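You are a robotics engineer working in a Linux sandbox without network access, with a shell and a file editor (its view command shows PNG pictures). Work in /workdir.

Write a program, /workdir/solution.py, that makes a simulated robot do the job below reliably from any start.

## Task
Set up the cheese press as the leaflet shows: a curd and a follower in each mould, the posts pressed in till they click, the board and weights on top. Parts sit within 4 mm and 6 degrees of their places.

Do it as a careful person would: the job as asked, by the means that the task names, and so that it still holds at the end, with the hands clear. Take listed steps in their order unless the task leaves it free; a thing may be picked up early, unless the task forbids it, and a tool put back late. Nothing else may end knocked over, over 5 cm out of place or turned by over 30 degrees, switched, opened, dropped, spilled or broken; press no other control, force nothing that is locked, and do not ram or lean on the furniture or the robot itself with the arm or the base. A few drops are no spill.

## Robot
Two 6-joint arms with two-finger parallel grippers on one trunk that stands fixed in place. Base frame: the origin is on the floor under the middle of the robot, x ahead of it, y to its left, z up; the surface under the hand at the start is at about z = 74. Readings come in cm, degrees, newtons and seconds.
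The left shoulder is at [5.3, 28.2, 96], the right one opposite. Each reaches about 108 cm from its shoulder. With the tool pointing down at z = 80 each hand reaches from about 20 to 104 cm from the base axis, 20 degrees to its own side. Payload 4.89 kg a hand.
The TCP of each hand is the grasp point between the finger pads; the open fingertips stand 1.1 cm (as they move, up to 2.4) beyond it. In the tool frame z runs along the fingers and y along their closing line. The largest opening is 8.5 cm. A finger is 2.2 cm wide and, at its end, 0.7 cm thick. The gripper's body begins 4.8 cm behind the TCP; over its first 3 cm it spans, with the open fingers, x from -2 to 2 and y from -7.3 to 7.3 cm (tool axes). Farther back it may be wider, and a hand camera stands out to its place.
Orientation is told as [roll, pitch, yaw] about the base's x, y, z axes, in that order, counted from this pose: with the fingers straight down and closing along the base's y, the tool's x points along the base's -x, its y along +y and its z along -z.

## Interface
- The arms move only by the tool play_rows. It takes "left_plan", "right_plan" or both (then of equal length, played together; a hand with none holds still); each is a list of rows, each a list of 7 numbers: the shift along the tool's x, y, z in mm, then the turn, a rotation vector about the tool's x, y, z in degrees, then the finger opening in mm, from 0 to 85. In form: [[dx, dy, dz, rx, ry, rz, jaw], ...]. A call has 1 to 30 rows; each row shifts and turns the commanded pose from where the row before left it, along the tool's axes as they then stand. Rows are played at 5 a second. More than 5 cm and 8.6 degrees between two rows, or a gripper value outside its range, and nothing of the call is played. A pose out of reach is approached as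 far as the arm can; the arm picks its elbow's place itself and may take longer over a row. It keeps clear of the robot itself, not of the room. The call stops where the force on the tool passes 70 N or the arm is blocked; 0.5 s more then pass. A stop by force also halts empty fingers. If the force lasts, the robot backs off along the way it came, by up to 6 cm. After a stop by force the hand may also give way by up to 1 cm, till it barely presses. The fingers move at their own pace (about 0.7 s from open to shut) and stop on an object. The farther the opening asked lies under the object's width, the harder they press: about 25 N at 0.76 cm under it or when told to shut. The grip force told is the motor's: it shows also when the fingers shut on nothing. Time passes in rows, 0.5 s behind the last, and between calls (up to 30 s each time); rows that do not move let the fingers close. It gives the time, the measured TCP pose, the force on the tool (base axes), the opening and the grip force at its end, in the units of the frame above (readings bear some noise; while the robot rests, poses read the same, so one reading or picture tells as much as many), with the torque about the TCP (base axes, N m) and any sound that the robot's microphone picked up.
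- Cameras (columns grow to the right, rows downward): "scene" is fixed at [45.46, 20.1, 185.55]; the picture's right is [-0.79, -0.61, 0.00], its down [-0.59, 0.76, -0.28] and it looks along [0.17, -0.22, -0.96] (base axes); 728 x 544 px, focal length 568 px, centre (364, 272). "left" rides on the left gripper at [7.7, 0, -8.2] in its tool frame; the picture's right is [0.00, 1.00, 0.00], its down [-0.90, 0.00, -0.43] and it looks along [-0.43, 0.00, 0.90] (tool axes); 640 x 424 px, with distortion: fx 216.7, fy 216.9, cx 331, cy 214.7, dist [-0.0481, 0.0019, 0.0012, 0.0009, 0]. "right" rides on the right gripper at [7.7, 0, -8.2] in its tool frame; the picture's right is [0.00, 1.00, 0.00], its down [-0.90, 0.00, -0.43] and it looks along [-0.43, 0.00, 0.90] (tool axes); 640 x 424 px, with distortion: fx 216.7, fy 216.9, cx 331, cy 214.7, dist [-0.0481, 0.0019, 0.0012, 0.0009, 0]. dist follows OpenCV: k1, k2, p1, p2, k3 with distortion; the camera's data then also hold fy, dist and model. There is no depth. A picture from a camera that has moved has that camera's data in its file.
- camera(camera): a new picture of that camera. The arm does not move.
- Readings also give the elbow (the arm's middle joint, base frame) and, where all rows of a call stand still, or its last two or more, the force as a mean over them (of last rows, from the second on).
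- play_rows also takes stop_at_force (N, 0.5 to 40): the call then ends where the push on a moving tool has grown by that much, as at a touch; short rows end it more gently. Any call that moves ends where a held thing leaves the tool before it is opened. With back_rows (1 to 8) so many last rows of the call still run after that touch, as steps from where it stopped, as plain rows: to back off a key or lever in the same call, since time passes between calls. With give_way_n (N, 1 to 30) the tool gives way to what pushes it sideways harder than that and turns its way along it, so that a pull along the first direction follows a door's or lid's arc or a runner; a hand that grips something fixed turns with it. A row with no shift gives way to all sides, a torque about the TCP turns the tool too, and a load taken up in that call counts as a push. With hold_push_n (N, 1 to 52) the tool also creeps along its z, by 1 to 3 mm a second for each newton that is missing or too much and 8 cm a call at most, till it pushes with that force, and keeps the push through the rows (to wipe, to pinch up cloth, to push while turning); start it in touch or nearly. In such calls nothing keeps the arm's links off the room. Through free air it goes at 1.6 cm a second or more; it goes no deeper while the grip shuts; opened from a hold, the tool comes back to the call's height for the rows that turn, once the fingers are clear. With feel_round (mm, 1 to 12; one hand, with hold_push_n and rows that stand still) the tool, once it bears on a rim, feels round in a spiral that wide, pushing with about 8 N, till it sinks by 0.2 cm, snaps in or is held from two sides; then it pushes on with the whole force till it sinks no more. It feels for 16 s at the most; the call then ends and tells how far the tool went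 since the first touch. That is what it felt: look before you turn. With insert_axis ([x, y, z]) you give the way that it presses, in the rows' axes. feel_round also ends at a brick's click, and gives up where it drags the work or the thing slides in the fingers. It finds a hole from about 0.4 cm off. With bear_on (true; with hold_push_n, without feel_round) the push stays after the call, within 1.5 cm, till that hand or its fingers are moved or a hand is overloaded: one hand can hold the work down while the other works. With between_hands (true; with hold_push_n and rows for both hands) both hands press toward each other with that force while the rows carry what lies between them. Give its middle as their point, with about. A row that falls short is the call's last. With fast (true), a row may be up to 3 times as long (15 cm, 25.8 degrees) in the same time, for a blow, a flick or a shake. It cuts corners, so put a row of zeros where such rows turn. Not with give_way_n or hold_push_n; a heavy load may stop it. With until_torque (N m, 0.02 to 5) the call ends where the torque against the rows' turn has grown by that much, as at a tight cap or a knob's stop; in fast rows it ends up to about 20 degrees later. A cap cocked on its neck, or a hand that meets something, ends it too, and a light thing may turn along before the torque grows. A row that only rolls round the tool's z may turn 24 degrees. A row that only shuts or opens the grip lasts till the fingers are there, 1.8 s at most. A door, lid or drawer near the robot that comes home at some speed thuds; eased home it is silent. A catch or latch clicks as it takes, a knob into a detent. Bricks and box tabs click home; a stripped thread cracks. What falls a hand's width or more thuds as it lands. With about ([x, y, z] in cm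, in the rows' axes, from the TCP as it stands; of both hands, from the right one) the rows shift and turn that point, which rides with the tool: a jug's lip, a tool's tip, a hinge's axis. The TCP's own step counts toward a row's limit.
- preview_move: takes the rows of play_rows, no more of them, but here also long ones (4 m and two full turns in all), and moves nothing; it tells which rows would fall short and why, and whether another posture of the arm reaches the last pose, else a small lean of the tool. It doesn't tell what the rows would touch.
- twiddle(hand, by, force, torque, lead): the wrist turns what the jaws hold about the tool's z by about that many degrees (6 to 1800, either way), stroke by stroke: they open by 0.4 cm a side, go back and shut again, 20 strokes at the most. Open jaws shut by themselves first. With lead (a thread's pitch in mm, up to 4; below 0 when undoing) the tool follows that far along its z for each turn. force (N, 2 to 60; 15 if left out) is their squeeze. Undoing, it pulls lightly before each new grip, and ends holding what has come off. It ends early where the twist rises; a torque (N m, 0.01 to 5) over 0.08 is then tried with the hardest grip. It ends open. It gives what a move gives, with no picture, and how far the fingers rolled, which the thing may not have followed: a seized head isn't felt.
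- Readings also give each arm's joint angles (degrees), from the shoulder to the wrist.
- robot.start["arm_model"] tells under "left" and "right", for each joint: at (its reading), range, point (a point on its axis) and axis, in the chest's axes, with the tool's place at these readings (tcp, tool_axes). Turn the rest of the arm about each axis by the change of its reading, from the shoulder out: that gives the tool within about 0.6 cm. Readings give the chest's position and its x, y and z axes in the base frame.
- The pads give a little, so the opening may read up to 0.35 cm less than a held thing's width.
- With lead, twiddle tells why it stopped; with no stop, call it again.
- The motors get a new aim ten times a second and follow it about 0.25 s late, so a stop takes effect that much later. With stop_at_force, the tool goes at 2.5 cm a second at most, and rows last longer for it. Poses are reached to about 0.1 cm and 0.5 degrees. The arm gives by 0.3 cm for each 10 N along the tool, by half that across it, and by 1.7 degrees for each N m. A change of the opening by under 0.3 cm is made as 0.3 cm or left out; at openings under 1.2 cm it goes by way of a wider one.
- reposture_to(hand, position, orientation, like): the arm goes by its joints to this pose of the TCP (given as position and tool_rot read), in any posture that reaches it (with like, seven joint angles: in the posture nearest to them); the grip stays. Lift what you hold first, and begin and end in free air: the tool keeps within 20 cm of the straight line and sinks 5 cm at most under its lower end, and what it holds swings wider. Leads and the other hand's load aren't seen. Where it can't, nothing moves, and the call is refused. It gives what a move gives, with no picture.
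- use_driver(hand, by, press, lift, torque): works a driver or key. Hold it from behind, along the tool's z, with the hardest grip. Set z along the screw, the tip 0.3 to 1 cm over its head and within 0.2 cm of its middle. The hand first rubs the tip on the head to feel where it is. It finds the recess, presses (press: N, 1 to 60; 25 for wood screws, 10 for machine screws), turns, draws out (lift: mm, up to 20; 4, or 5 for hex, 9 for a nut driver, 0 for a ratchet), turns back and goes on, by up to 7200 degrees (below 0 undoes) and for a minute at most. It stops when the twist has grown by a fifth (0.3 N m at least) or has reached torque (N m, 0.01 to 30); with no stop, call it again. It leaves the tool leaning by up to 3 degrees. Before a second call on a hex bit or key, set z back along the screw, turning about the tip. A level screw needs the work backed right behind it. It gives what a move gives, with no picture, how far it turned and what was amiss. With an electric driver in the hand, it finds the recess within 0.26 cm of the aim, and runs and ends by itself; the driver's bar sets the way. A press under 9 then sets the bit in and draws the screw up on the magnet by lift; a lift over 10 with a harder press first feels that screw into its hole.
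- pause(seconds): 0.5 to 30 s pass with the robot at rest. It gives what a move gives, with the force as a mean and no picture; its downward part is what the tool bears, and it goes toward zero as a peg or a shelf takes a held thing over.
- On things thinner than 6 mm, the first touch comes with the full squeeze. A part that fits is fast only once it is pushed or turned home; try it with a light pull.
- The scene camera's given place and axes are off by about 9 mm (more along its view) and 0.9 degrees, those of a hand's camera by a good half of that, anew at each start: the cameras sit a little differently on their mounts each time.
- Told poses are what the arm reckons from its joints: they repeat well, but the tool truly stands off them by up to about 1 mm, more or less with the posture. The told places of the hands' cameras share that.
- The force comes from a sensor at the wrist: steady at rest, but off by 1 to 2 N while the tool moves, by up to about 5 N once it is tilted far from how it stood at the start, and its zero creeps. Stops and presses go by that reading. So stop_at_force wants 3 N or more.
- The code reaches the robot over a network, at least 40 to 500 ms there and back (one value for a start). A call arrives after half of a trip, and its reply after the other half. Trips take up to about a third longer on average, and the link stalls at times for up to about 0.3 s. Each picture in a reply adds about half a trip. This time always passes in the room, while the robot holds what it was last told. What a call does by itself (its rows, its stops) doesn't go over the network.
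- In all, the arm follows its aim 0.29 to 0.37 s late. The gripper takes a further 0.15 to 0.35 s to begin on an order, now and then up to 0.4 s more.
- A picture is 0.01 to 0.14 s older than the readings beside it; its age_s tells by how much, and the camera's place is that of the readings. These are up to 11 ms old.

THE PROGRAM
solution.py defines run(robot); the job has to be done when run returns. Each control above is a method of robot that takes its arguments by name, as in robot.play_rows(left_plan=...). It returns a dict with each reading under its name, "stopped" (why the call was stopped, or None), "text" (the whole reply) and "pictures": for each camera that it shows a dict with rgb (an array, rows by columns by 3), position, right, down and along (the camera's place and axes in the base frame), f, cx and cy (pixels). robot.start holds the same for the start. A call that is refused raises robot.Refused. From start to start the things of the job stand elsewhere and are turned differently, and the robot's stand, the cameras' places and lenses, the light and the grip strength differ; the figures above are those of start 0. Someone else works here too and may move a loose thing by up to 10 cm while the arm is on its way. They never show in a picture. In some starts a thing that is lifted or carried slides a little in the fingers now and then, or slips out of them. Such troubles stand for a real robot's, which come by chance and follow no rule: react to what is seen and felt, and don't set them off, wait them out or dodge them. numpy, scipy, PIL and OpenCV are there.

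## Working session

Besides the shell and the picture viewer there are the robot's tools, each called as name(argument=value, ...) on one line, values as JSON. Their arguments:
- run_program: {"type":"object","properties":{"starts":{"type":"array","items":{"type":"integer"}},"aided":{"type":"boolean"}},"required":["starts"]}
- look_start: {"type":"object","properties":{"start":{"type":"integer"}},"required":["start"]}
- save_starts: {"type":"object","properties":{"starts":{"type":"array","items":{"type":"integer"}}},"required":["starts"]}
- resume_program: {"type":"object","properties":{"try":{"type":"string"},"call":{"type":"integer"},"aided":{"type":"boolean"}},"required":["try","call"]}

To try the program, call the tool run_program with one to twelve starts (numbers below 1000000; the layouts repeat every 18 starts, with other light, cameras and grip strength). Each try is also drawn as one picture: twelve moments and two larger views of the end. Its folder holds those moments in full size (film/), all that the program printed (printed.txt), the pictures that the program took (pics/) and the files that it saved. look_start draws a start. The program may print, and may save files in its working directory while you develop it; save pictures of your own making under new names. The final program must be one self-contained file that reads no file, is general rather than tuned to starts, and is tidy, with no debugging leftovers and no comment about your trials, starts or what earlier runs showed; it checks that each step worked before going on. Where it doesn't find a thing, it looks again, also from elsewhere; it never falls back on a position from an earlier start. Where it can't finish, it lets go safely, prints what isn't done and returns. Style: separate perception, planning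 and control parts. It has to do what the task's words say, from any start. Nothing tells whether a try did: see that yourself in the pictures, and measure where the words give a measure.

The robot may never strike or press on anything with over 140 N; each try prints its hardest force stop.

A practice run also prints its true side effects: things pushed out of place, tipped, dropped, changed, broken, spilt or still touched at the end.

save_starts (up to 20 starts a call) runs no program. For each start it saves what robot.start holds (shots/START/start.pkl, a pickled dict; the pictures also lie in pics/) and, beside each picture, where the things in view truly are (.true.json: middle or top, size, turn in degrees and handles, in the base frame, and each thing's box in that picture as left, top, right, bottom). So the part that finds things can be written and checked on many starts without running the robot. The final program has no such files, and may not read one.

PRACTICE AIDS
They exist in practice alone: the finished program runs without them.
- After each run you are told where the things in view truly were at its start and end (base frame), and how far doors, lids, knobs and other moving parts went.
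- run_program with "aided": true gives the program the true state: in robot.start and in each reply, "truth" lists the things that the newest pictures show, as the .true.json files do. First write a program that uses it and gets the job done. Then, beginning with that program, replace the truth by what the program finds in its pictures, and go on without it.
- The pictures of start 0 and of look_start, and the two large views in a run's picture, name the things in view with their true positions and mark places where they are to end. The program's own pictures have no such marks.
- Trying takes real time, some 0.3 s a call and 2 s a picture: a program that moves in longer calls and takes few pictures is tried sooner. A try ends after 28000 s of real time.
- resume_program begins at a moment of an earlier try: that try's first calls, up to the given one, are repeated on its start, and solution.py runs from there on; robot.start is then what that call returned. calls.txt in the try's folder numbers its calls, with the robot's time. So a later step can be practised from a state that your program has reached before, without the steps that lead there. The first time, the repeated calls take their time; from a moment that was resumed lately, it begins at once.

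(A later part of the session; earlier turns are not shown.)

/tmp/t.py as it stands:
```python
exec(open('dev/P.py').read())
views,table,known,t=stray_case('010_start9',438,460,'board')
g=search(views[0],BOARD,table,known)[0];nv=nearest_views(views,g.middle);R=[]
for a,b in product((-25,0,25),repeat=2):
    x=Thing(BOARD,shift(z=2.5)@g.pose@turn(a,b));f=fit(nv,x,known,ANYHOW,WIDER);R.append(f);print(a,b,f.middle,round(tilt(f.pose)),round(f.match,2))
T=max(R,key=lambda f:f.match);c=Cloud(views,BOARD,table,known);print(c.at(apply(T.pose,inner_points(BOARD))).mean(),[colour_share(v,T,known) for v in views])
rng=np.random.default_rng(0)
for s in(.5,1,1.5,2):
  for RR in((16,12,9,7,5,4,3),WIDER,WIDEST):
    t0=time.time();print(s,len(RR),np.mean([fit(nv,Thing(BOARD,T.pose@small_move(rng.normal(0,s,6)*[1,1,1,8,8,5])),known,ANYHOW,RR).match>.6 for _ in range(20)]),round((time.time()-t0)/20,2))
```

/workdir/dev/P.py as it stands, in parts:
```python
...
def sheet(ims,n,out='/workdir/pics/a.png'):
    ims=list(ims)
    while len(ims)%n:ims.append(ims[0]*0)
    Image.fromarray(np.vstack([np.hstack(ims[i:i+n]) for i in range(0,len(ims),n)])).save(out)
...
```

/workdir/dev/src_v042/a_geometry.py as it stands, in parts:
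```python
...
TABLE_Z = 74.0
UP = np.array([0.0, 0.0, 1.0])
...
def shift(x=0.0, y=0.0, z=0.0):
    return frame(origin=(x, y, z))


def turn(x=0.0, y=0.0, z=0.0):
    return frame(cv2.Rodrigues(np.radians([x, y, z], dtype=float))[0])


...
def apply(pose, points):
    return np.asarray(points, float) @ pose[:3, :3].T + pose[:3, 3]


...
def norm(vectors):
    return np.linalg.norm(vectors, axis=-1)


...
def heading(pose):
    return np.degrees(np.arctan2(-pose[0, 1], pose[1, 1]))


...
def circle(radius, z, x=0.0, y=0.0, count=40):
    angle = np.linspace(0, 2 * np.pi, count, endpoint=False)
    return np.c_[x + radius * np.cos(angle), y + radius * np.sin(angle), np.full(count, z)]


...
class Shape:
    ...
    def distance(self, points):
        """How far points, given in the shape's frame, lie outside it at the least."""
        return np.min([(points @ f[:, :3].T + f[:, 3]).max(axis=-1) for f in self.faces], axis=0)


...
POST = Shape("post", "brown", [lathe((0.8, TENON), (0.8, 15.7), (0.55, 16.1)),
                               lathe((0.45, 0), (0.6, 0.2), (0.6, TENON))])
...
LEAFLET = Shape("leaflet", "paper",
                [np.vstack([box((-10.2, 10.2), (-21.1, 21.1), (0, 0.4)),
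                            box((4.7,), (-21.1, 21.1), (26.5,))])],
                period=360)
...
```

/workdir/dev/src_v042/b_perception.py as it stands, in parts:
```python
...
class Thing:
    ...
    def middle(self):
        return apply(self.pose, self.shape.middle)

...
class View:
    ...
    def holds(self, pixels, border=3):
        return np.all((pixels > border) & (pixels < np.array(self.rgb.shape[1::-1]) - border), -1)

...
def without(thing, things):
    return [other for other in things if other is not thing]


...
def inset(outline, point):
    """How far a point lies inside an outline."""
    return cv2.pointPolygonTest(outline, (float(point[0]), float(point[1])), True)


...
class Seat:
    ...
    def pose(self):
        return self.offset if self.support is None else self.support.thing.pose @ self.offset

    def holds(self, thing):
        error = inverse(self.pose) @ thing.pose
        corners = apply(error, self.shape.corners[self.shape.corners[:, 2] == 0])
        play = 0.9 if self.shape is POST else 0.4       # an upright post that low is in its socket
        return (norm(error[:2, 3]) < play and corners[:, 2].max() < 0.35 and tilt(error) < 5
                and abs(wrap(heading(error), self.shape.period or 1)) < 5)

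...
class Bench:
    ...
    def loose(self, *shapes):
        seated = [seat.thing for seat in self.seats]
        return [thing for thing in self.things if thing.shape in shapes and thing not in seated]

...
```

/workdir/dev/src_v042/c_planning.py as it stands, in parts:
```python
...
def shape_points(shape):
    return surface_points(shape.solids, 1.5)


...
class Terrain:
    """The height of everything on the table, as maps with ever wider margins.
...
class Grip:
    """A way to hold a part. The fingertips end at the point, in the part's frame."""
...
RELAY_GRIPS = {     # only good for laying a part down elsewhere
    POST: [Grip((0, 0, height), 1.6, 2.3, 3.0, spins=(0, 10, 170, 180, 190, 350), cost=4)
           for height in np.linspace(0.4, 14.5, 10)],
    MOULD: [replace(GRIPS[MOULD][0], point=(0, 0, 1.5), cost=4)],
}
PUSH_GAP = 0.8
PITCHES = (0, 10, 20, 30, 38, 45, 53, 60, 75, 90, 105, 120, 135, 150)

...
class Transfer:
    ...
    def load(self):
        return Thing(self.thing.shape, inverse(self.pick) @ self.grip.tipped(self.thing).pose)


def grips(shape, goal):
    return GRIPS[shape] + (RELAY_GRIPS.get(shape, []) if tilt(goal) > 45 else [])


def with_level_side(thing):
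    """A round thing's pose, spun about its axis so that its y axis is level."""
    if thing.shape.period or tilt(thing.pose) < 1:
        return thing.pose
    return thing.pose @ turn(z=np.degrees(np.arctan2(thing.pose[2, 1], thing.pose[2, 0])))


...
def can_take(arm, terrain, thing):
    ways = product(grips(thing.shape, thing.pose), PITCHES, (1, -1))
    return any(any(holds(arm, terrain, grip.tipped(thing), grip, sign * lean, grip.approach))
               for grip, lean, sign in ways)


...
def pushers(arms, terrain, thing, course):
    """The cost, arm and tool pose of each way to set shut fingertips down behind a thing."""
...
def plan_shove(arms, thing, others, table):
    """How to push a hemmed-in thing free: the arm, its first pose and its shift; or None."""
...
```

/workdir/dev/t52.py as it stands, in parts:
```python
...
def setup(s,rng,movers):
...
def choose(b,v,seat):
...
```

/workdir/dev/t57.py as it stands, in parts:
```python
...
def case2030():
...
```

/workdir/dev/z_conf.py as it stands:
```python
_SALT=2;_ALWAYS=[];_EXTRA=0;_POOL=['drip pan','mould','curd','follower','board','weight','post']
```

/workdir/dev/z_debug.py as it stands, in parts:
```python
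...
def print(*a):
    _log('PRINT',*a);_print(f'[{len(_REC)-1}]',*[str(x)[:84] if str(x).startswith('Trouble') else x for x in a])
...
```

```bash
cd /workdir && cat build.sh; ls dev/z_*; cat > dev/t60.py <<'E'
import pickle,glob,re,numpy as np
W={'mould':6.0,'weight':5.45,'curd':4.5,'follower':2.6,'post':1.6,'board':1.3,'pan':.28}
N={'cheese mould':'mould','iron weight':'weight','curd round':'curd','follower':'follower','press post':'post','pressing board':'board','drip pan':'pan'}
for f in sorted(glob.glob('runs/*/rec.pkl')):
    R=pickle.load(open(f,'rb'))
    for i,(n,k,d) in enumerate(R):
        s=d.get('stopped') or ''
        if n!='play_rows' or not('left the tool' in s or 'TEST DROP' in s):continue
        side='left' if 'left_plan' in k else 'right'
        test='TEST' in s
        j=i-3 if test else i-1
        if not test and len(k[side+'_plan'])<8:continue
        w=R[j][2][side+'_gripper_width'];part=min(W,key=lambda p:abs(W[p]-w))
        p0=np.array(R[j][2][side+'_position']);p1=np.array(d[side+'_position'])
        before=[np.array(t['centre']) for n2,k2,d2 in R[:i] for t in d2.get('truth') or [] if N.get(t['name'])==part]
        after=None
        for n2,k2,d2 in R[i+1:i+45]:
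            if n2!='camera':continue
            for t in d2.get('truth') or []:
                if N.get(t['name'])==part and min(np.linalg.norm(b-t['centre']) for b in before)>.3: after=t;break
            if after:break
        if not before: continue
        if test: continue
        print(f[5:-8].ljust(14),part.ljust(8),'rise %.1f'%(p1[2]-p0[2]+2),'run %.0f'%np.linalg.norm((p1-p0)[:2]),'at',p1[:2].round(),
              *( ['->',np.round(after['centre'],1),'tilt',after['tilt'],'away %.0f'%np.linalg.norm(p1[:2]-after['centre'][:2])] if after else ['?']))
E
python3 dev/t60.py
```

```text
#!/bin/bash
cd /workdir
python - "$1" <<'P'
import glob,sys
s='\n\n\n'.join(open(f).read().strip('\n') for f in sorted(glob.glob('src/[a-y]_*.py')))+'\n'
if sys.argv[1]!='final': s+=open('dev/z_debug.py').read()+open('dev/z_conf.py').read()
open('solution.py','w').write(s)
P
python -c "import solution" && wc -l solution.py
dev/z_conf.py
dev/z_conf_cant.py
dev/z_conf_plain.py
dev/z_debug.py
004_start7     pan      rise 8.5 run 10 at [ 74. -18.] -> [ 71.3 -20.9  75. ] tilt 0 away 4
007_start6     mould    rise 7.5 run 17 at [83. -8.] -> [ 83.4 -13.8  77.3] tilt 0 away 6
007_start7     weight   rise 16.0 run 24 at [58. 17.] -> [56.1 18.3 75.3] tilt 0 away 2
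009_start1     follower rise 13.0 run 21 at [ 78. -16.] -> [ 85.8 -20.5  76. ] tilt 106 away 9
009_start14    pan      rise 7.7 run 1 at [ 97. -47.] -> [102.8 -49.   75. ] tilt 0 away 6
009_start14    pan      rise 7.6 run 0 at [ 96. -48.] -> [ 96.4 -43.   82.4] tilt 1 away 5
009_start14    follower rise 9.7 run 9 at [ 90. -47.] -> [ 90.7 -55.   76.9] tilt 0 away 8
009_start14    post     rise 6.3 run 18 at [85. -1.] -> [77.5 -0.1 75.6] tilt 96 away 8
009_start15    follower rise 9.8 run 16 at [ 84. -23.] -> [101.7 -20.5  76. ] tilt 105 away 18
009_start6     follower rise 10.0 run 16 at [ 81. -24.] -> [ 79.6 -28.6  76.9] tilt 0 away 5
009_start6     weight   rise 19.2 run 5 at [71. -2.] -> [69.8 -1.2 75.3] tilt 0 away 1
011_start1     follower rise 7.7 run 1 at [ 56. -33.] -> [ 56.6 -34.7  76.9] tilt 0 away 2
011_start1     post     rise 19.1 run 37 at [79.  7.] -> [81.9 21.9 74.8] tilt 90 away 15
011_start14    weight   rise 11.5 run 5 at [69. -3.] -> [64.3 -2.1 75.3] tilt 0 away 4
012_start2     curd     rise 12.6 run 18 at [ 67. -14.] -> [ 49.4 -17.6  82.7] tilt 0 away 18
013_start7     weight   rise 14.4 run 7 at [51. 16.] -> [48.  19.7 75.3] tilt 0 away 5
013_start8     weight   rise 8.8 run 0 at [52. -9.] -> [68.7 -6.  96.3] tilt 0 away 17
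013_start8     weight   rise 16.9 run 28 at [67. 19.] -> [69.7 21.7 75.3] tilt 0 away 4
017_start13    weight   rise 7.9 run 1 at [91. 33.] ?
017_start13    weight   rise 7.7 run 0 at [91. 33.] -> [74.4  1.  96.3] tilt 0 away 36
021_start6     curd     rise 8.9 run 7 at [ 74. -29.] -> [ 72.3 -38.4  76.4] tilt 90 away 9
022_start107   mould    rise 8.0 run 2 at [ 61. -42.] -> [ 85.1 -54.1  77. ] tilt 90 away 27
022_start111   follower rise 9.1 run 7 at [ 57. -45.] -> [ 57.2 -55.3  76.9] tilt 0 away 10
022_start111   post     rise 6.3 run 21 at [65.  6.] -> [56.1  6.6 75.7] tilt 97 away 9
022_start111   board    rise 8.1 run 0 at [64. 22.] -> [69.3 -4.5 96.5] tilt 0 away 27
023_start213   mould    rise 10.0 run 6 at [94. -8.] -> [ 86.6 -35.6  77. ] tilt 91 away 29
023_start213   weight   rise 7.5 run 0 at [59.  9.] -> [83.6  4.  96.1] tilt 0 away 25
023_start223   weight   rise 20.4 run 39 at [56.  9.] -> [58.4  0.6 96.2] tilt 180 away 9
030_start217   post     rise 5.1 run 2 at [80. 10.] -> [80.8 12.7 83.6] tilt 0 away 3
030_start341   mould    rise 7.7 run 1 at [ 61. -43.] -> [ 59.9 -45.3  77.3] tilt 0 away 2
030_start341   curd     rise 9.1 run 13 at [ 56. -26.] -> [ 51.  -32.5  76.8] tilt 0 away 8
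030_start341   follower rise 10.7 run 15 at [ 61. -43.] -> [ 64.9 -56.   76. ] tilt 106 away 14
030_start341   weight   rise 7.9 run 0 at [51. 20.] -> [50.7 19.6 75.3] tilt 0 away 1
030_start343   weight   rise 20.9 run 43 at [72.  8.] -> [70.2 12.9 75.3] tilt 0 away 5
036_start404   pan      rise 8.3 run 6 at [ 88. -27.] -> [ 85.5 -31.9  75. ] tilt 0 away 6
036_start404   board    rise 19.6 run 6 at [62. 19.] -> [61.8 21.5 76.4] tilt 0 away 3
036_start406   curd     rise 9.2 run 8 at [ 69. -19.] -> [ 71.1 -23.4  76.5] tilt 90 away 5
036_start406   board    rise 19.4 run 9 at [79. 23.] -> [78.5 26.4 76.4] tilt 0 away 3
036_start406   weight   rise 7.7 run 0 at [62.  8.] -> [68.7 25.6 75.3] tilt 0 away 19
036_start406   weight   rise 17.0 run 24 at [71. 21.] -> [68.7 25.6 75.3] tilt 0 away 5
036_start410   weight   rise 19.8 run 18 at [80. -4.] -> [77.8 -1.3 75.3] tilt 0 away 4
043_start2017  mould    rise 9.2 run 7 at [61. -3.] -> [28.4  3.5  3.3] tilt 180 away 33
```

```bash
cd /workdir && cat dev/t57.py; cat dev/P.py | head -60; cat runs/042_start2030/printed.txt | head -30
```

```text
exec(open('/workdir/dev/t52.py').read().split("if __name__")[0])
def case2030():
    v=sview('runs/042_start2030/pics/038_scene.png');b=Bench(v);base=b.base.thing
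    base.pose=aligned(180,turn(z=-83),base.pose);off=shift(*(np.array([90.9,-11.5])-base.pose[:2,3]))
    b.seats=press_seats(b.base)
    for seat in b.seats[:10]:
        p=b.loose(seat.shape)[0];p.pose=seat.pose;seat.thing=p
    b.things.remove(b.loose(POST)[0])
    v=sview('runs/042_start2030/pics/719_scene.png')
    for t in b.things:t.pose=off@t.pose
    vs=[sview(f) for f in sorted(glob.glob('runs/042_start2030/pics/*t.png')) if 694<int(f.split('/')[-1][:3])<719]
    post=find_stray(vs,POST,b.table,b.things);b.things.append(post)
    v.pose=off@v.pose
    return v,b,post
if __name__=='__main__':
    v,b,post=case2030();seat=b.seats[10]
    print('post',post.middle,post.pose[:3,2],post.match,[(t.shape.name,t.pose[:2,3],round(heading(t.pose))) for t in b.things if t.shape in(LEAFLET,RACK)])
    post.pose=shift(*(np.array([104.4,1.4])-post.middle[:2]))@post.pose
    for flip in (0,1):
        if flip:post.pose=post.pose@shift(z=16.1)@turn(y=180)
        for name,others in (('all',without(post,b.things)),('no leaflet',[t for t in without(post,b.things) if t.shape is not LEAFLET]),('none',[])):
            ter=Terrain(others)
            P=[(a.side[0],round(float(g.point[2]),1),sg*p,s,round(float(c),1)) for a in arms for g in grips(POST,post.pose) for p in PITCHES for sg in(1,-1) for c,s,_ in holds(a,ter,post,g,sg*p,g.approach)]
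            print(flip,name,len(P),P[:10])
        print(choose(b,v,seat)[1])
import sys,glob,pickle,time,json
sys.path[:0]=['.']
exec(''.join(open(f).read() for f in sorted(glob.glob('/workdir/src/[a-y]_*.py'))))
from PIL import Image
np.set_printoptions(precision=2,suppress=True,linewidth=200)
SH={'cheese press base':BASE,'drip pan':PAN,'cheese mould':MOULD,'curd round':CURD,'follower':FOLLOWER,'pressing board':BOARD,'iron weight':WEIGHT,'press post':POST}
def tthing(t):
    sh=SH[t['name']];T=shift(*t['centre'])@turn(z=t['yaw'])@shift(z=-t['size'][2]/2)
    return Thing(sh,T@shift(0,2.3,0) if sh is PAN else T)
def overlay(view,things,others=(),scale=2,crop=None,hull=True):
    im=cv2.resize(np.clip(view.rgb,0,255).astype('u1'),None,fx=scale,fy=scale,interpolation=cv2.INTER_CUBIC)
    P=lambda p:tuple(int(round(x)) for x in np.clip((p+.5)*scale-.5,-9999,9999))
    for t in things:
        pts,n,w,top=model_edges(view,t.shape,t.pose);W=apply(t.pose,pts);w=w*view.sees(W,without(t,others));px=view.project(W)
        off,st=find_edges(view,t.shape,px,n,top,2)
        for p,a,o,s in zip(px,w,off,st):
            if a>0: cv2.circle(im,P(p),1 if scale>2 else 0,(0,255,0) if s>.3 and abs(o)<1 else (255,0,0),-1)
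    for g in view.gripper if hull else []:
        for s in g.shape.solids:
            s=np.vstack([s[i]*(1-f)+s[j]*f for i in range(0,len(s),max(1,len(s)//20)) for j in range(0,i,max(1,len(s)//20)) for f in np.linspace(0,1,9)])
            px=view.project(apply(g.pose,s));px=px[view.holds(px,-80)]
            if len(px)>2:cv2.polylines(im,[cv2.convexHull((px*scale).astype('i4'))],True,(255,0,255))
    if crop is not None:
        c=P(np.array(crop[:2]));r=int(crop[2]*scale);im=cv2.warpAffine(im,np.float32([[1,0,r-c[0]],[0,1,r-c[1]]]),(2*r,2*r))
    return im
def sheet(ims,n,out='/workdir/pics/a.png'):
    ims=list(ims)
    while len(ims)%n:ims.append(ims[0]*0)
    Image.fromarray(np.vstack([np.hstack(ims[i:i+n]) for i in range(0,len(ims),n)])).save(out)
def load_run(d):
    d=d if '/' in d else glob.glob(f'/workdir/runs/{d}')[0]
    rec=pickle.load(open(d+'/rec.pkl','rb'));files=sorted(glob.glob(d+'/pics/*.png'),key=lambda f:int(f.split('/')[-1].split('_')[0]))
    class Pic(dict):
        def __missing__(s,k): return np.array(Image.open(s['file']).convert('RGB'))
    js=[(f,json.load(open(f[:-3]+'json'))) for f in files]
    for name,k,rep in rec:
        for c,p in list(rep['pictures'].items()):
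            m=[i for i,(f,j) in enumerate(js) if f.endswith(c+'.png') and np.allclose(j['position'],p['position'],atol=.011)]
            if m: rep['pictures'][c]=Pic(p,file=js.pop(m[0])[0])
    return rec
def rpose(rep,side): return frame(Rotation.from_euler('xyz',rep[side+'_tool_rot'],degrees=True).as_matrix(),rep[side+'_position'])@TOOL_DOWN
def get_view(rec,i,mount=np.eye(4)):
    c=rec[i][1]['camera'];st=rec[0][2];first=View(st['pictures'][c],np.eye(4));v=View(rec[i][2]['pictures'][c],mount,first.green);v.side=c;v.truth=rec[i][2].get('truth')
    if c!='scene':
        v.tool=v.told@inverse(first.told)@rpose(st,c);w=[r[2][c+'_gripper_width'] for r in rec[:i] if c+'_gripper_width' in r[2]][-1];v.gripper=[Thing(gripper_shape(round(w,1)),v.tool)]
    return v
import re
def mounts(run):
    L=[l for l in open(f'/workdir/runs/{run}/log.txt') if 'fit_mount <' in l];rec=pickle.load(open(f'/workdir/runs/{run}/rec.pkl','rb'));M={'scene':np.eye(4)}
    for l in L:
        g=re.findall(r'\[([^\]]*)\]',l);side=rec[int(g[0])][1]['camera'] if len(g[3].split())>1 else 'scene'
        M[side]=small_move([*map(float,g[1].split()),*map(float,g[2].split())])
    return M
def rectify(v,pose,z,half,res):
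    xs,ys=np.arange(-half[0],half[0],res),np.arange(half[1],-half[1],-res)
    im=sample(v.rgb,v.project(apply(pose,np.stack(np.meshgrid(xs,ys,[z]),-1)[:,:,0]))).astype('u1')
    return im,lambda x,y:(int(round((x+half[0])/res)),int(round((half[1]-y)/res)))
def stray_case(run,a,b,name,where=None):
    rec=load_run(run);M=mounts(run);cams=[i for i,r in enumerate(rec) if r[0]=='camera' and a<=i<=b]
    views=[get_view(rec,i,M[rec[i][1]['camera']]) for i in cams];tt=[]
Trouble: the drip pan does not sit right.
Trouble: the follower is not where it was seen.
Trouble: a move was stopped in row 11 (right hand): the held thing left the tool; the commanded pose is now the measured one.
Trouble: no post can be brought to its place.
Trouble: no post can be brought to its place.
Trouble: no post can be brought to its place.
Trouble: no post can be brought to its place.
Trouble: no post can be brought to its place.
Trouble: no post can be brought to its place.
Trouble: no post can be brought to its place.
Trouble: no post can be brought to its place.
Trouble: no post can be brought to its place.
Stopped: a step failed too often.
Not done: post, board, weight, weight, weight.
```

View /workdir/runs/042_start2030/pics/719_scene.png

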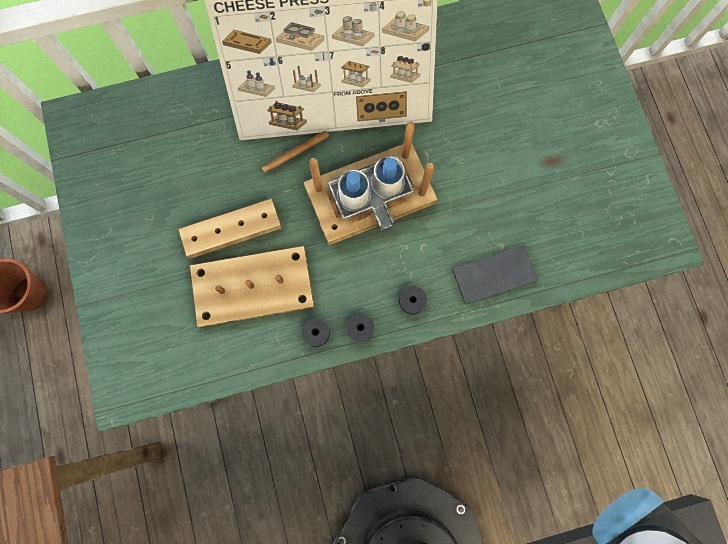

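```bash
cd /workdir && cat > dev/t61.py <<'E'
exec(open('/workdir/dev/t57.py').read().split("\nif __name__")[0])
import time
v,b,post=case2030();seat=b.seats[10]
post.pose=shift(*(np.array([104.4,1.4])-post.middle[:2]))@post.pose
print(post.pose[:3,2])
for name in ('old','new'):
    if name=='new':
        PITCHES=(0, 10, 20, 30, 38, 45, 53, 60, 75, 90, 105, 120, 127, 135, 142, 150)
        RELAY_GRIPS[POST]=[replace(g,spins=(0,5,10,170,175,180,185,190,350,355)) for g in RELAY_GRIPS[POST]]
    ter=Terrain(without(post,b.things))
    P=[(a.side[0],round(float(g.point[2]),1),sg*p,s,round(float(c),1)) for a in arms for g in grips(POST,post.pose) for p in PITCHES for sg in(1,-1) for c,s,_ in holds(a,ter,post,g,sg*p,g.approach)]
    print(name,len(P),P[:12])
    t=time.time();print(choose(b,v,seat)[1],time.time()-t)
E
timeout 560 python3 dev/t61.py; sed -n 1,60p dev/t52.py
```

```text
[ 0.28 -0.96 -0.  ]
old 2 [('l', 0.4, 135, 10, 4.3), ('l', 2.0, 135, 10, 5.6)]
R(74,-9,-90;10s) 10.493549346923828
new 7 [('l', 0.4, 127, 10, 5.5), ('l', 0.4, -127, 190, 5.3), ('l', 0.4, 135, 10, 4.3), ('l', 0.4, 142, 5, 7.1), ('l', 0.4, 142, 10, 5.9), ('l', 2.0, 135, 10, 5.6), ('l', 2.0, 142, 10, 5.2)]
R(74,-9,-90;16s) 16.002151250839233
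"""offline planning stress: python t52.py mode seed0 seed1"""
import os; os.environ['OMP_NUM_THREADS']='1'; os.environ['OPENBLAS_NUM_THREADS']='1'
exec(open('/workdir/dev/P.py').read())
cv2.setNumThreads(1)
import copy
st=pickle.load(open('shots/1022/start.pkl','rb'))
arms=[Arm(st,s) for s in('left','right')];tools={a:a.home for a in arms}
def sview(f):
    j=json.load(open(f[:-3]+'json'));j['rgb']=np.array(Image.open(f).convert('RGB'));return View(j,np.eye(4))
real_cue=Chart.cue
CACHE={}
def scene(s):
    if s not in CACHE:
        Chart.cue=real_cue
        d=glob.glob(f'runs/03[78]_start{s}')[0];f=sorted(glob.glob(d+'/pics/*scene.png'))[1]
        v=sview(f);b=Bench(v);ch=Chart(v,b.table.min(0),b.table.max(0),TABLE_Z)
        static=(ch.cue('table')>.3)|(cv2.dilate(ch.draw([t for t in b.things if t.shape is not LEAFLET]),np.ones((5,5)))>0)
        CACHE[s]=(v,b,static)
    v,b0,static=CACHE[s];b=copy.copy(b0);b.things=[Thing(t.shape,t.pose.copy()) for t in b0.things]
    b.base=Seat(BASE,np.eye(4));b.base.thing=[t for t in b.things if t.shape is BASE][0]
    Chart.cue=lambda self,c:(static&(self.draw(b.things)==0))*self.seen*1.0
    return v,b
def true_things(s):
    tt=[]
    for f in glob.glob(f'shots/{s%18}/pics/*.true.json'):
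        j=json.load(open(f));tt+=j if isinstance(j,list) else j['things']
    return tt
def setup(s,rng,movers):
    v,b=scene(s);tb=[t for t in true_things(s) if t['name']=='cheese press base'][0]
    base=b.base.thing;base.pose=aligned(180,turn(z=tb['yaw']),base.pose)
    off=shift(*(np.array(tb['centre'][:2])-base.pose[:2,3]+rng.normal(0,.2,2)))
    for t in b.things:t.pose=off@t.pose
    sh=movers[rng.integers(len(movers))];note='-'
    if sh is not None:
        c=[t for t in b.things if t.shape is sh];t=c[rng.integers(len(c))]
        for _ in range(60):
            a=rng.uniform(0,6.283);r=rng.uniform(4,10);n=Thing(sh,shift(r*np.cos(a),r*np.sin(a))@t.pose@turn(z=rng.uniform(-12,12)))
            P=apply(n.pose,shape_points(sh))
            if all(o.distance(P).min()>.8 for o in without(t,b.things)) and min(inset(b.table,p) for p in apply(n.pose,sh.corners))>1:
                t.pose=n.pose;note=f'{sh.name} by {r*np.cos(a):.1f},{r*np.sin(a):.1f}';break
    b.seats=press_seats(b.base)
    return v,b,note
def choose(b,v,seat):
    parts=b.loose(seat.shape);ter={p:Terrain(without(p,b.things)) for p in parts}
    plans=[plan_transfer(tools,p,seat.pose,t) for p,t in ter.items()]
    if any(plans):
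        p=min(filter(None,plans),key=lambda p:p.cost);return p.thing,f'{p.cost:.0f}'
    for p,t in ter.items():
        t0=time.time();spot=plan_relay(tools,p,seat.pose,t,b.free_spots(v,p))
        if spot is not None:return p,f'R({spot[0,3]:.0f},{spot[1,3]:.0f},{heading(spot):.0f};{time.time()-t0:.0f}s)'
    return None,'shove' if any(plan_shove(tools,p,without(p,b.things),b.table) for p in parts) else 'none'
def sim(s,seed,movers,upto):
    v,b,note=setup(s,np.random.default_rng([s,seed]),movers);out=[];t0=time.time();ok=True
    for seat in b.seats[:upto]:
        p,how=choose(b,v,seat);out.append(how)
        if p is None:
            ok=False;out[-1]=f'FAIL-{seat.shape.name}-{how}';p=b.loose(seat.shape)[0]
        p.pose=seat.pose;seat.thing=p
        if seat.shape is POST and plan_press(tools,p,b.things) is None:ok=False;out.append('FAIL-press')
    print('ok ' if ok else 'BAD',s,f'L{s%18}',seed,note,'base',b.base.thing.pose[:2,3].round(0),' '.join(out),f'{time.time()-t0:.0f}s',flush=True)
```

```bash
cd /workdir && cat > dev/t62.py <<'E'
exec(open('/workdir/dev/t52.py').read().split("\nif __name__")[0])
OLD=(PITCHES,list(RELAY_GRIPS[POST]))
NEW=((0, 10, 20, 30, 38, 45, 53, 60, 75, 90, 105, 120, 127, 135, 142, 150),[replace(g,spins=(0,5,10,170,175,180,185,190,350,355)) for g in RELAY_GRIPS[POST]])
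def case(s,seed):
    rng=np.random.default_rng([s,seed,7]);v,b,_=setup(s,rng,[None]);k=7+int(rng.integers(4))
    for seat in b.seats[:k]:
        p=b.loose(seat.shape)[0];p.pose=seat.pose;seat.thing=p
    seat=b.seats[k];ps=b.loose(POST);post=ps[rng.integers(len(ps))];a=post.pose[:2,3].copy()
    for _ in range(300):
        c=a+rng.uniform(0,1)*(seat.pose[:2,3]-a)+rng.normal(0,8,2)
        n=Thing(POST,shift(*c,TABLE_Z+.8)@turn(z=rng.uniform(0,360))@turn(y=90)@shift(z=-8))
        P=apply(n.pose,shape_points(POST))
        if all(o.distance(P).min()>.05 for o in without(post,b.things)) and inset(b.table,n.middle)>1:
            post.pose=n.pose;return v,b,post,seat
if __name__=='__main__':
  for seed in range(int(sys.argv[1]),int(sys.argv[2])):
    for s in range(1000,1018):
        v,b,post,seat=case(s,seed);ter=Terrain(without(post,b.things));out=[]
        for PITCHES,RELAY_GRIPS[POST] in (OLD,NEW):
            r='take' if any(can_take(a,ter,post) for a in arms) else 'shove' if plan_shove(tools,post,without(post,b.things),b.table) else 'NONE'
            out.append(r)
            if r=='take':break
        print(s,seed,'L%d'%(s%18),post.middle[:2].round(),round(np.degrees(np.arctan2(post.pose[1,2],post.pose[0,2]))),*out,flush=True)
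E
(timeout 540 python3 dev/t62.py 0 8 > /tmp/a.txt 2>&1 &  timeout 540 python3 dev/t62.py 8 16 > /tmp/b.txt 2>&1; wait); cat /tmp/a.txt /tmp/b.txt | wc -l; grep -hv "[0-9] take$" /tmp/a.txt /tmp/b.txt
```

```text
288
1005 0 L15 [105.   9.] -101 NONE NONE
1004 1 L14 [105.  -3.] -91 NONE NONE
1013 1 L5 [88. 20.] -88 shove shove
1013 2 L5 [75. 17.] 173 shove shove
1013 3 L5 [78. 16.] -7 shove shove
1005 4 L15 [105.  11.] 81 NONE NONE
1007 4 L17 [80. -6.] 90 NONE NONE
1004 6 L14 [102.   0.] 91 NONE NONE
1001 8 L11 [89. 12.] -90 shove shove
1004 9 L14 [95. 15.] 86 shove shove
1006 9 L16 [82. 25.] 81 NONE NONE
1001 10 L11 [101.  16.] 165 shove shove
1005 10 L15 [92. 13.] 0 shove take
1006 10 L16 [104.  39.] -108 shove shove
1013 10 L5 [73. 17.] 173 shove shove
1004 11 L14 [105.  10.] 29 NONE NONE
1013 11 L5 [93. 30.] 0 NONE NONE
1004 12 L14 [103.   2.] 90 NONE NONE
1005 12 L15 [106.  30.] -179 shove shove
1005 13 L15 [104.   7.] 108 NONE NONE
1004 14 L14 [108.  19.] -126 NONE NONE
1000 15 L10 [112.  34.] -146 NONE NONE
1004 15 L14 [100. -11.] -74 NONE NONE
1006 15 L16 [84.  8.] 88 NONE NONE
```

```bash
cd /workdir && cat > dev/t63.py <<'E'
exec(open('/workdir/dev/t62.py').read().split("\nif __name__=='__main__':\n  for")[0])
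C=[(1005,0),(1004,1),(1005,4),(1007,4),(1004,6),(1006,9),(1004,11),(1013,11),(1004,12),(1005,13),(1004,14),(1000,15),(1004,15),(1006,15)]
print(arms[0].upper,arms[0].fore,arms[0].tool_length,arms[0].knuckle,arms[0].offset)
ims=[]
for s,seed in C:
    v,b,post,seat=case(s,seed);o=without(post,b.things);out=[]
    for name,others in (('all',o),('noleaf',[t for t in o if t.shape is not LEAFLET]),('leaf',[t for t in o if t.shape is LEAFLET]),('none',[])):
        ter=Terrain(others);bef=Terrain([post,*others]);h=heading(with_level_side(post))
        out.append(f"{name}:{int(any(can_take(a,ter,post) for a in arms))}"+str([len(list(pushers(arms,bef,post,h+a))) for a in range(0,360,90)]).replace(' ',''))
    print(s,seed,post.middle[:2].round(),round(h),*out,flush=True)
    m=Terrain(b.things).maps[0][250:750,250:600];im=np.dstack([np.clip((m-TABLE_Z)**.5*55,0,255)]*3).astype('u1')
    for z in np.linspace(0,16,40):
        c=(apply(post.pose,z*UP)[:2]-Terrain.LOW)/.2-250;cv2.circle(im,(int(c[0]),int(c[1])),4,(255,0,0),-1)
    ims.append(cv2.resize(np.ascontiguousarray(im.transpose(1,0,2)[::-1,::-1]),None,fx=.7,fy=.7));ims[-1][0]=ims[-1][:,0]=(0,255,0)
sheet(ims,4)
E
timeout 560 python3 dev/t63.py
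```

```text
42.505594239945424 39.19822871636773 24.193214656852152 10.008659479044828 -13.402013000000004
1005 0 [105.   9.] 79 all:0[5,0,0,0] noleaf:0[5,0,0,0] leaf:0[6,0,9,18] none:0[6,0,9,18]
1004 1 [105.  -3.] 89 all:0[0,0,0,0] noleaf:0[0,0,0,0] leaf:0[18,0,0,12] none:0[18,0,0,12]
1005 4 [105.  11.] -99 all:0[0,3,0,0] noleaf:0[0,3,0,0] leaf:0[9,18,0,0] none:0[9,18,0,0]
1007 4 [80. -6.] -90 all:0[87,0,0,14] noleaf:0[127,0,0,81] leaf:1[253,287,176,123] none:1[304,310,222,242]
1004 6 [102.   0.] -89 all:0[0,0,0,0] noleaf:0[0,0,0,0] leaf:0[21,48,18,0] none:0[21,48,18,0]
1006 9 [82. 25.] -99 all:0[43,0,0,0] noleaf:0[43,0,0,0] leaf:1[176,193,213,144] none:1[176,193,213,144]
1004 11 [105.  10.] -151 all:0[0,0,4,0] noleaf:0[0,0,4,0] leaf:1[0,12,61,0] none:1[0,12,61,0]
1013 11 [93. 30.] -180 all:0[0,28,0,0] noleaf:1[8,55,0,43] leaf:1[3,57,143,0] none:1[36,102,146,90]
1004 12 [103.   2.] -90 all:0[0,2,0,0] noleaf:0[0,2,0,0] leaf:0[18,36,22,0] none:0[18,36,22,0]
1005 13 [104.   7.] -72 all:0[12,5,0,0] noleaf:0[12,5,0,0] leaf:1[46,12,0,0] none:1[46,12,0,0]
1004 14 [108.  19.] 54 all:0[4,0,0,7] noleaf:0[4,0,0,7] leaf:0[24,0,0,24] none:0[24,0,0,24]
1000 15 [112.  34.] 34 all:0[8,0,0,0] noleaf:0[8,0,0,0] leaf:1[46,0,0,12] none:1[46,0,0,12]
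1004 15 [100. -11.] 106 all:0[14,0,0,0] noleaf:0[16,0,0,0] leaf:1[32,9,47,48] none:1[34,9,47,48]
1006 15 [84.  8.] -92 all:0[0,0,17,43] noleaf:0[0,0,17,43] leaf:1[173,267,230,180] none:1[173,267,230,180]
```

View /workdir/pics/a.png

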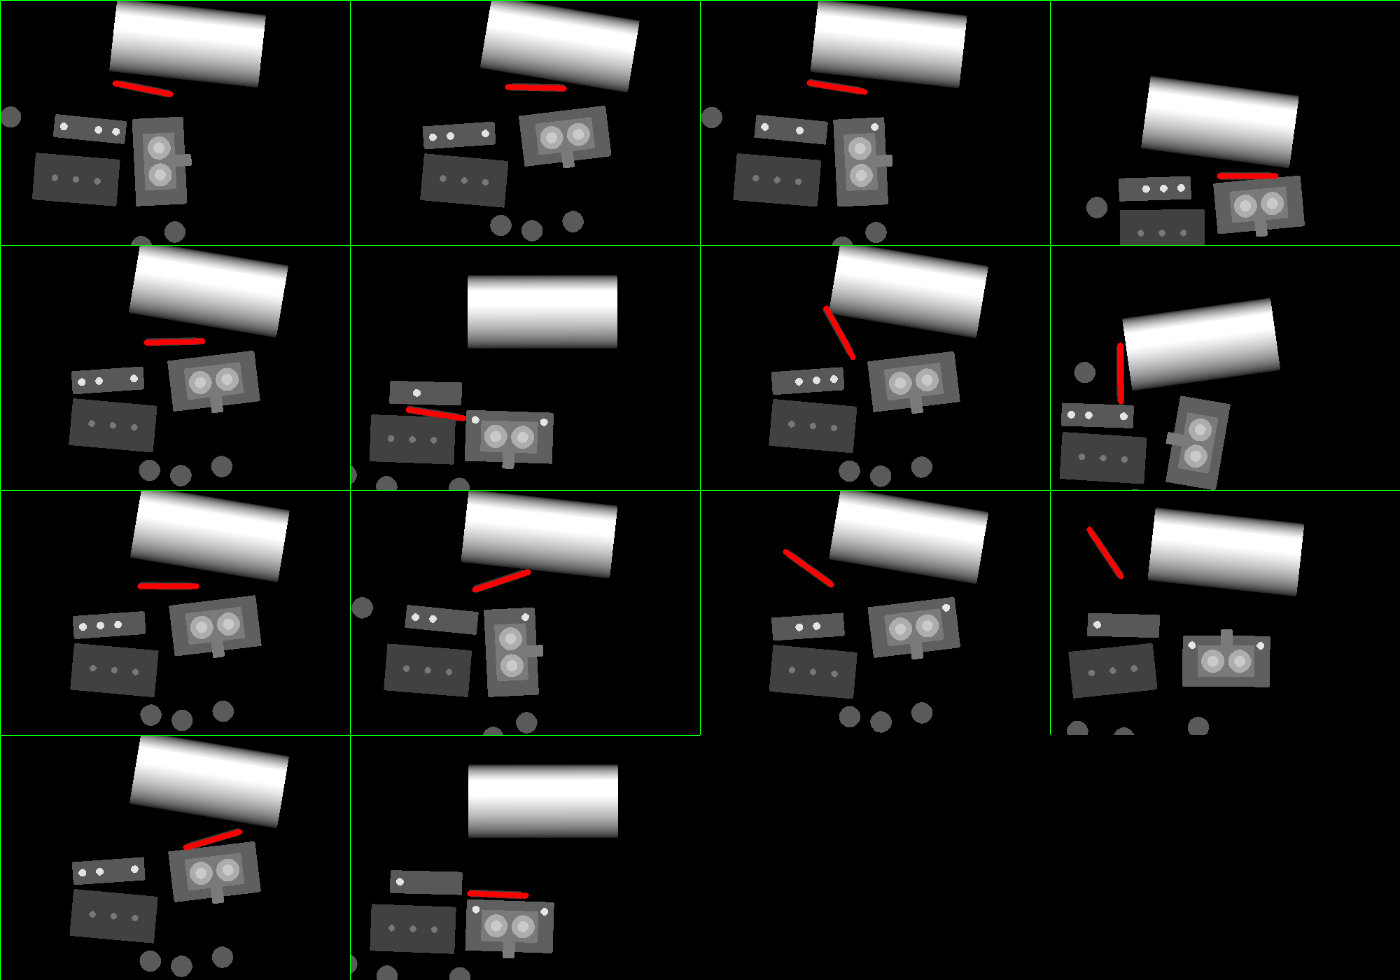

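```bash
cd /workdir && sed 's/if test: continue/if not test or part not in ("mould","follower","curd"): continue/' dev/t60.py > /tmp/t.py && python3 /tmp/t.py | sort -k2,2 -k4,4n | cut -c1-110; grep -n "thud\|left the tool" runs/042_start2017/printed.txt | cut -c1-150
```

```text
012_start4     curd     rise 3.9 run 0 at [ 70. -24.] -> [61.5  1.9 88.4] tilt 0 away 28
017_start0     curd     rise 7.1 run 1 at [ 56. -30.] -> [76.9 -4.7 88.5] tilt 0 away 33
013_start7     curd     rise 11.2 run 23 at [56. -7.] -> [60.9  0.4 88.4] tilt 1 away 9
013_start8     curd     rise 11.9 run 34 at [ 67. -21.] ?
017_start0     follower rise 10.8 run 15 at [ 64. -35.] -> [77.1 -4.6 89.6] tilt 0 away 34
013_start5     follower rise 12.3 run 50 at [69. -0.] -> [69.6  8.1 89.6] tilt 0 away 9
021_start6     mould    rise 7.4 run 6 at [ 85. -19.] -> [81.6  7.8 84.8] tilt 1 away 27
012_start4     mould    rise 7.5 run 15 at [ 75. -36.] -> [69.   2.4 84.8] tilt 0 away 38
021_start4     mould    rise 7.5 run 47 at [70. -3.] -> [ 67.8 -17.1  77. ] tilt 90 away 14
013_start8     mould    rise 7.6 run 9 at [ 69. -18.] -> [ 71.7 -30.2  77. ] tilt 90 away 13
021_start5     mould    rise 9.7 run 8 at [62.  3.] ?
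017_start17    curd     rise 6.9 run 1 at [ 49. -36.] -> [ 47.2 -36.4  76.6] tilt 21 away 2
011_start14    curd     rise 10.0 run 13 at [ 80. -23.] -> [ 91.3 -15.4  88.6] tilt 180 away 14
017_start16    follower rise 8.8 run 3 at [ 71. -14.] -> [75.2  8.2 89.4] tilt 0 away 23
017_start17    follower rise 9.8 run 15 at [ 59. -34.] -> [ 71.5 -14.1  89.4] tilt 0 away 23
017_start13    follower rise 11.3 run 23 at [ 68. -22.] -> [73.6 -8.9 89.3] tilt 1 away 14
017_start11    follower rise 12.5 run 41 at [ 77. -20.] -> [ 76.9 -20.   84.7] tilt 0 away 0
013_start11    follower rise 12.6 run 41 at [ 77. -20.] -> [52.6 -7.8 83.4] tilt 105 away 27
011_start14    follower rise 14.2 run 28 at [ 90. -29.] -> [90.3 -7.7 89.3] tilt 0 away 21
021_start17    mould    rise 7.6 run 0 at [ 63. -30.] -> [ 71.6 -14.1  84.8] tilt 0 away 18
021_start15    mould    rise 7.9 run 48 at [86.  2.] -> [87.6  4.3 90.2] tilt 0 away 3
021_start16    mould    rise 8.5 run 29 at [ 70. -12.] -> [75.2  8.3 84.5] tilt 0 away 21
017_start16    mould    rise 11.0 run 22 at [ 70. -10.] -> [74.8  0.4 89.8] tilt 179 away 11
1:Trouble: a move was stopped in row 18 (right hand): the held thing left the tool; the commanded pose is now the measured one.
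2:Trouble: a move was stopped in row 13 (right hand): the held thing left the tool; the commanded pose is now the measured one.
```

```bash
cd /workdir && python3 - <<'E'
p='src/c_planning.py';s=open(p).read()
a='''    POST: [Grip((0, 0, height), 1.6, 2.3, 3.0, spins=(0, 10, 170, 180, 190, 350), cost=4)
           for height in np.linspace(0.4, 14.5, 10)],'''
b='''    POST: [Grip((0, 0, height), 1.6, 2.3, 3.0, cost=4,
                spins=(*range(-10, 11, 5), *range(170, 191, 5)))
           for height in np.linspace(0.4, 14.5, 10)],'''
assert a in s;s=s.replace(a,b)
a='105, 120, 135, 150)';assert a in s;s=s.replace(a,'105, 120, 127, 135, 142, 150)')
open(p,'w').write(s)
E
./build.sh final && cp solution.py dev/solution_v044.py && cp -r src dev/src_v044 && md5sum solution.py && awk 'length>100' solution.py | wc -l; python3 -m pyflakes solution.py 2>&1 | head
```

```text
2198 solution.py
5d39f817ea9ed862a2fe9d51307f08df  solution.py
0
python3.13: No module named pyflakes
```

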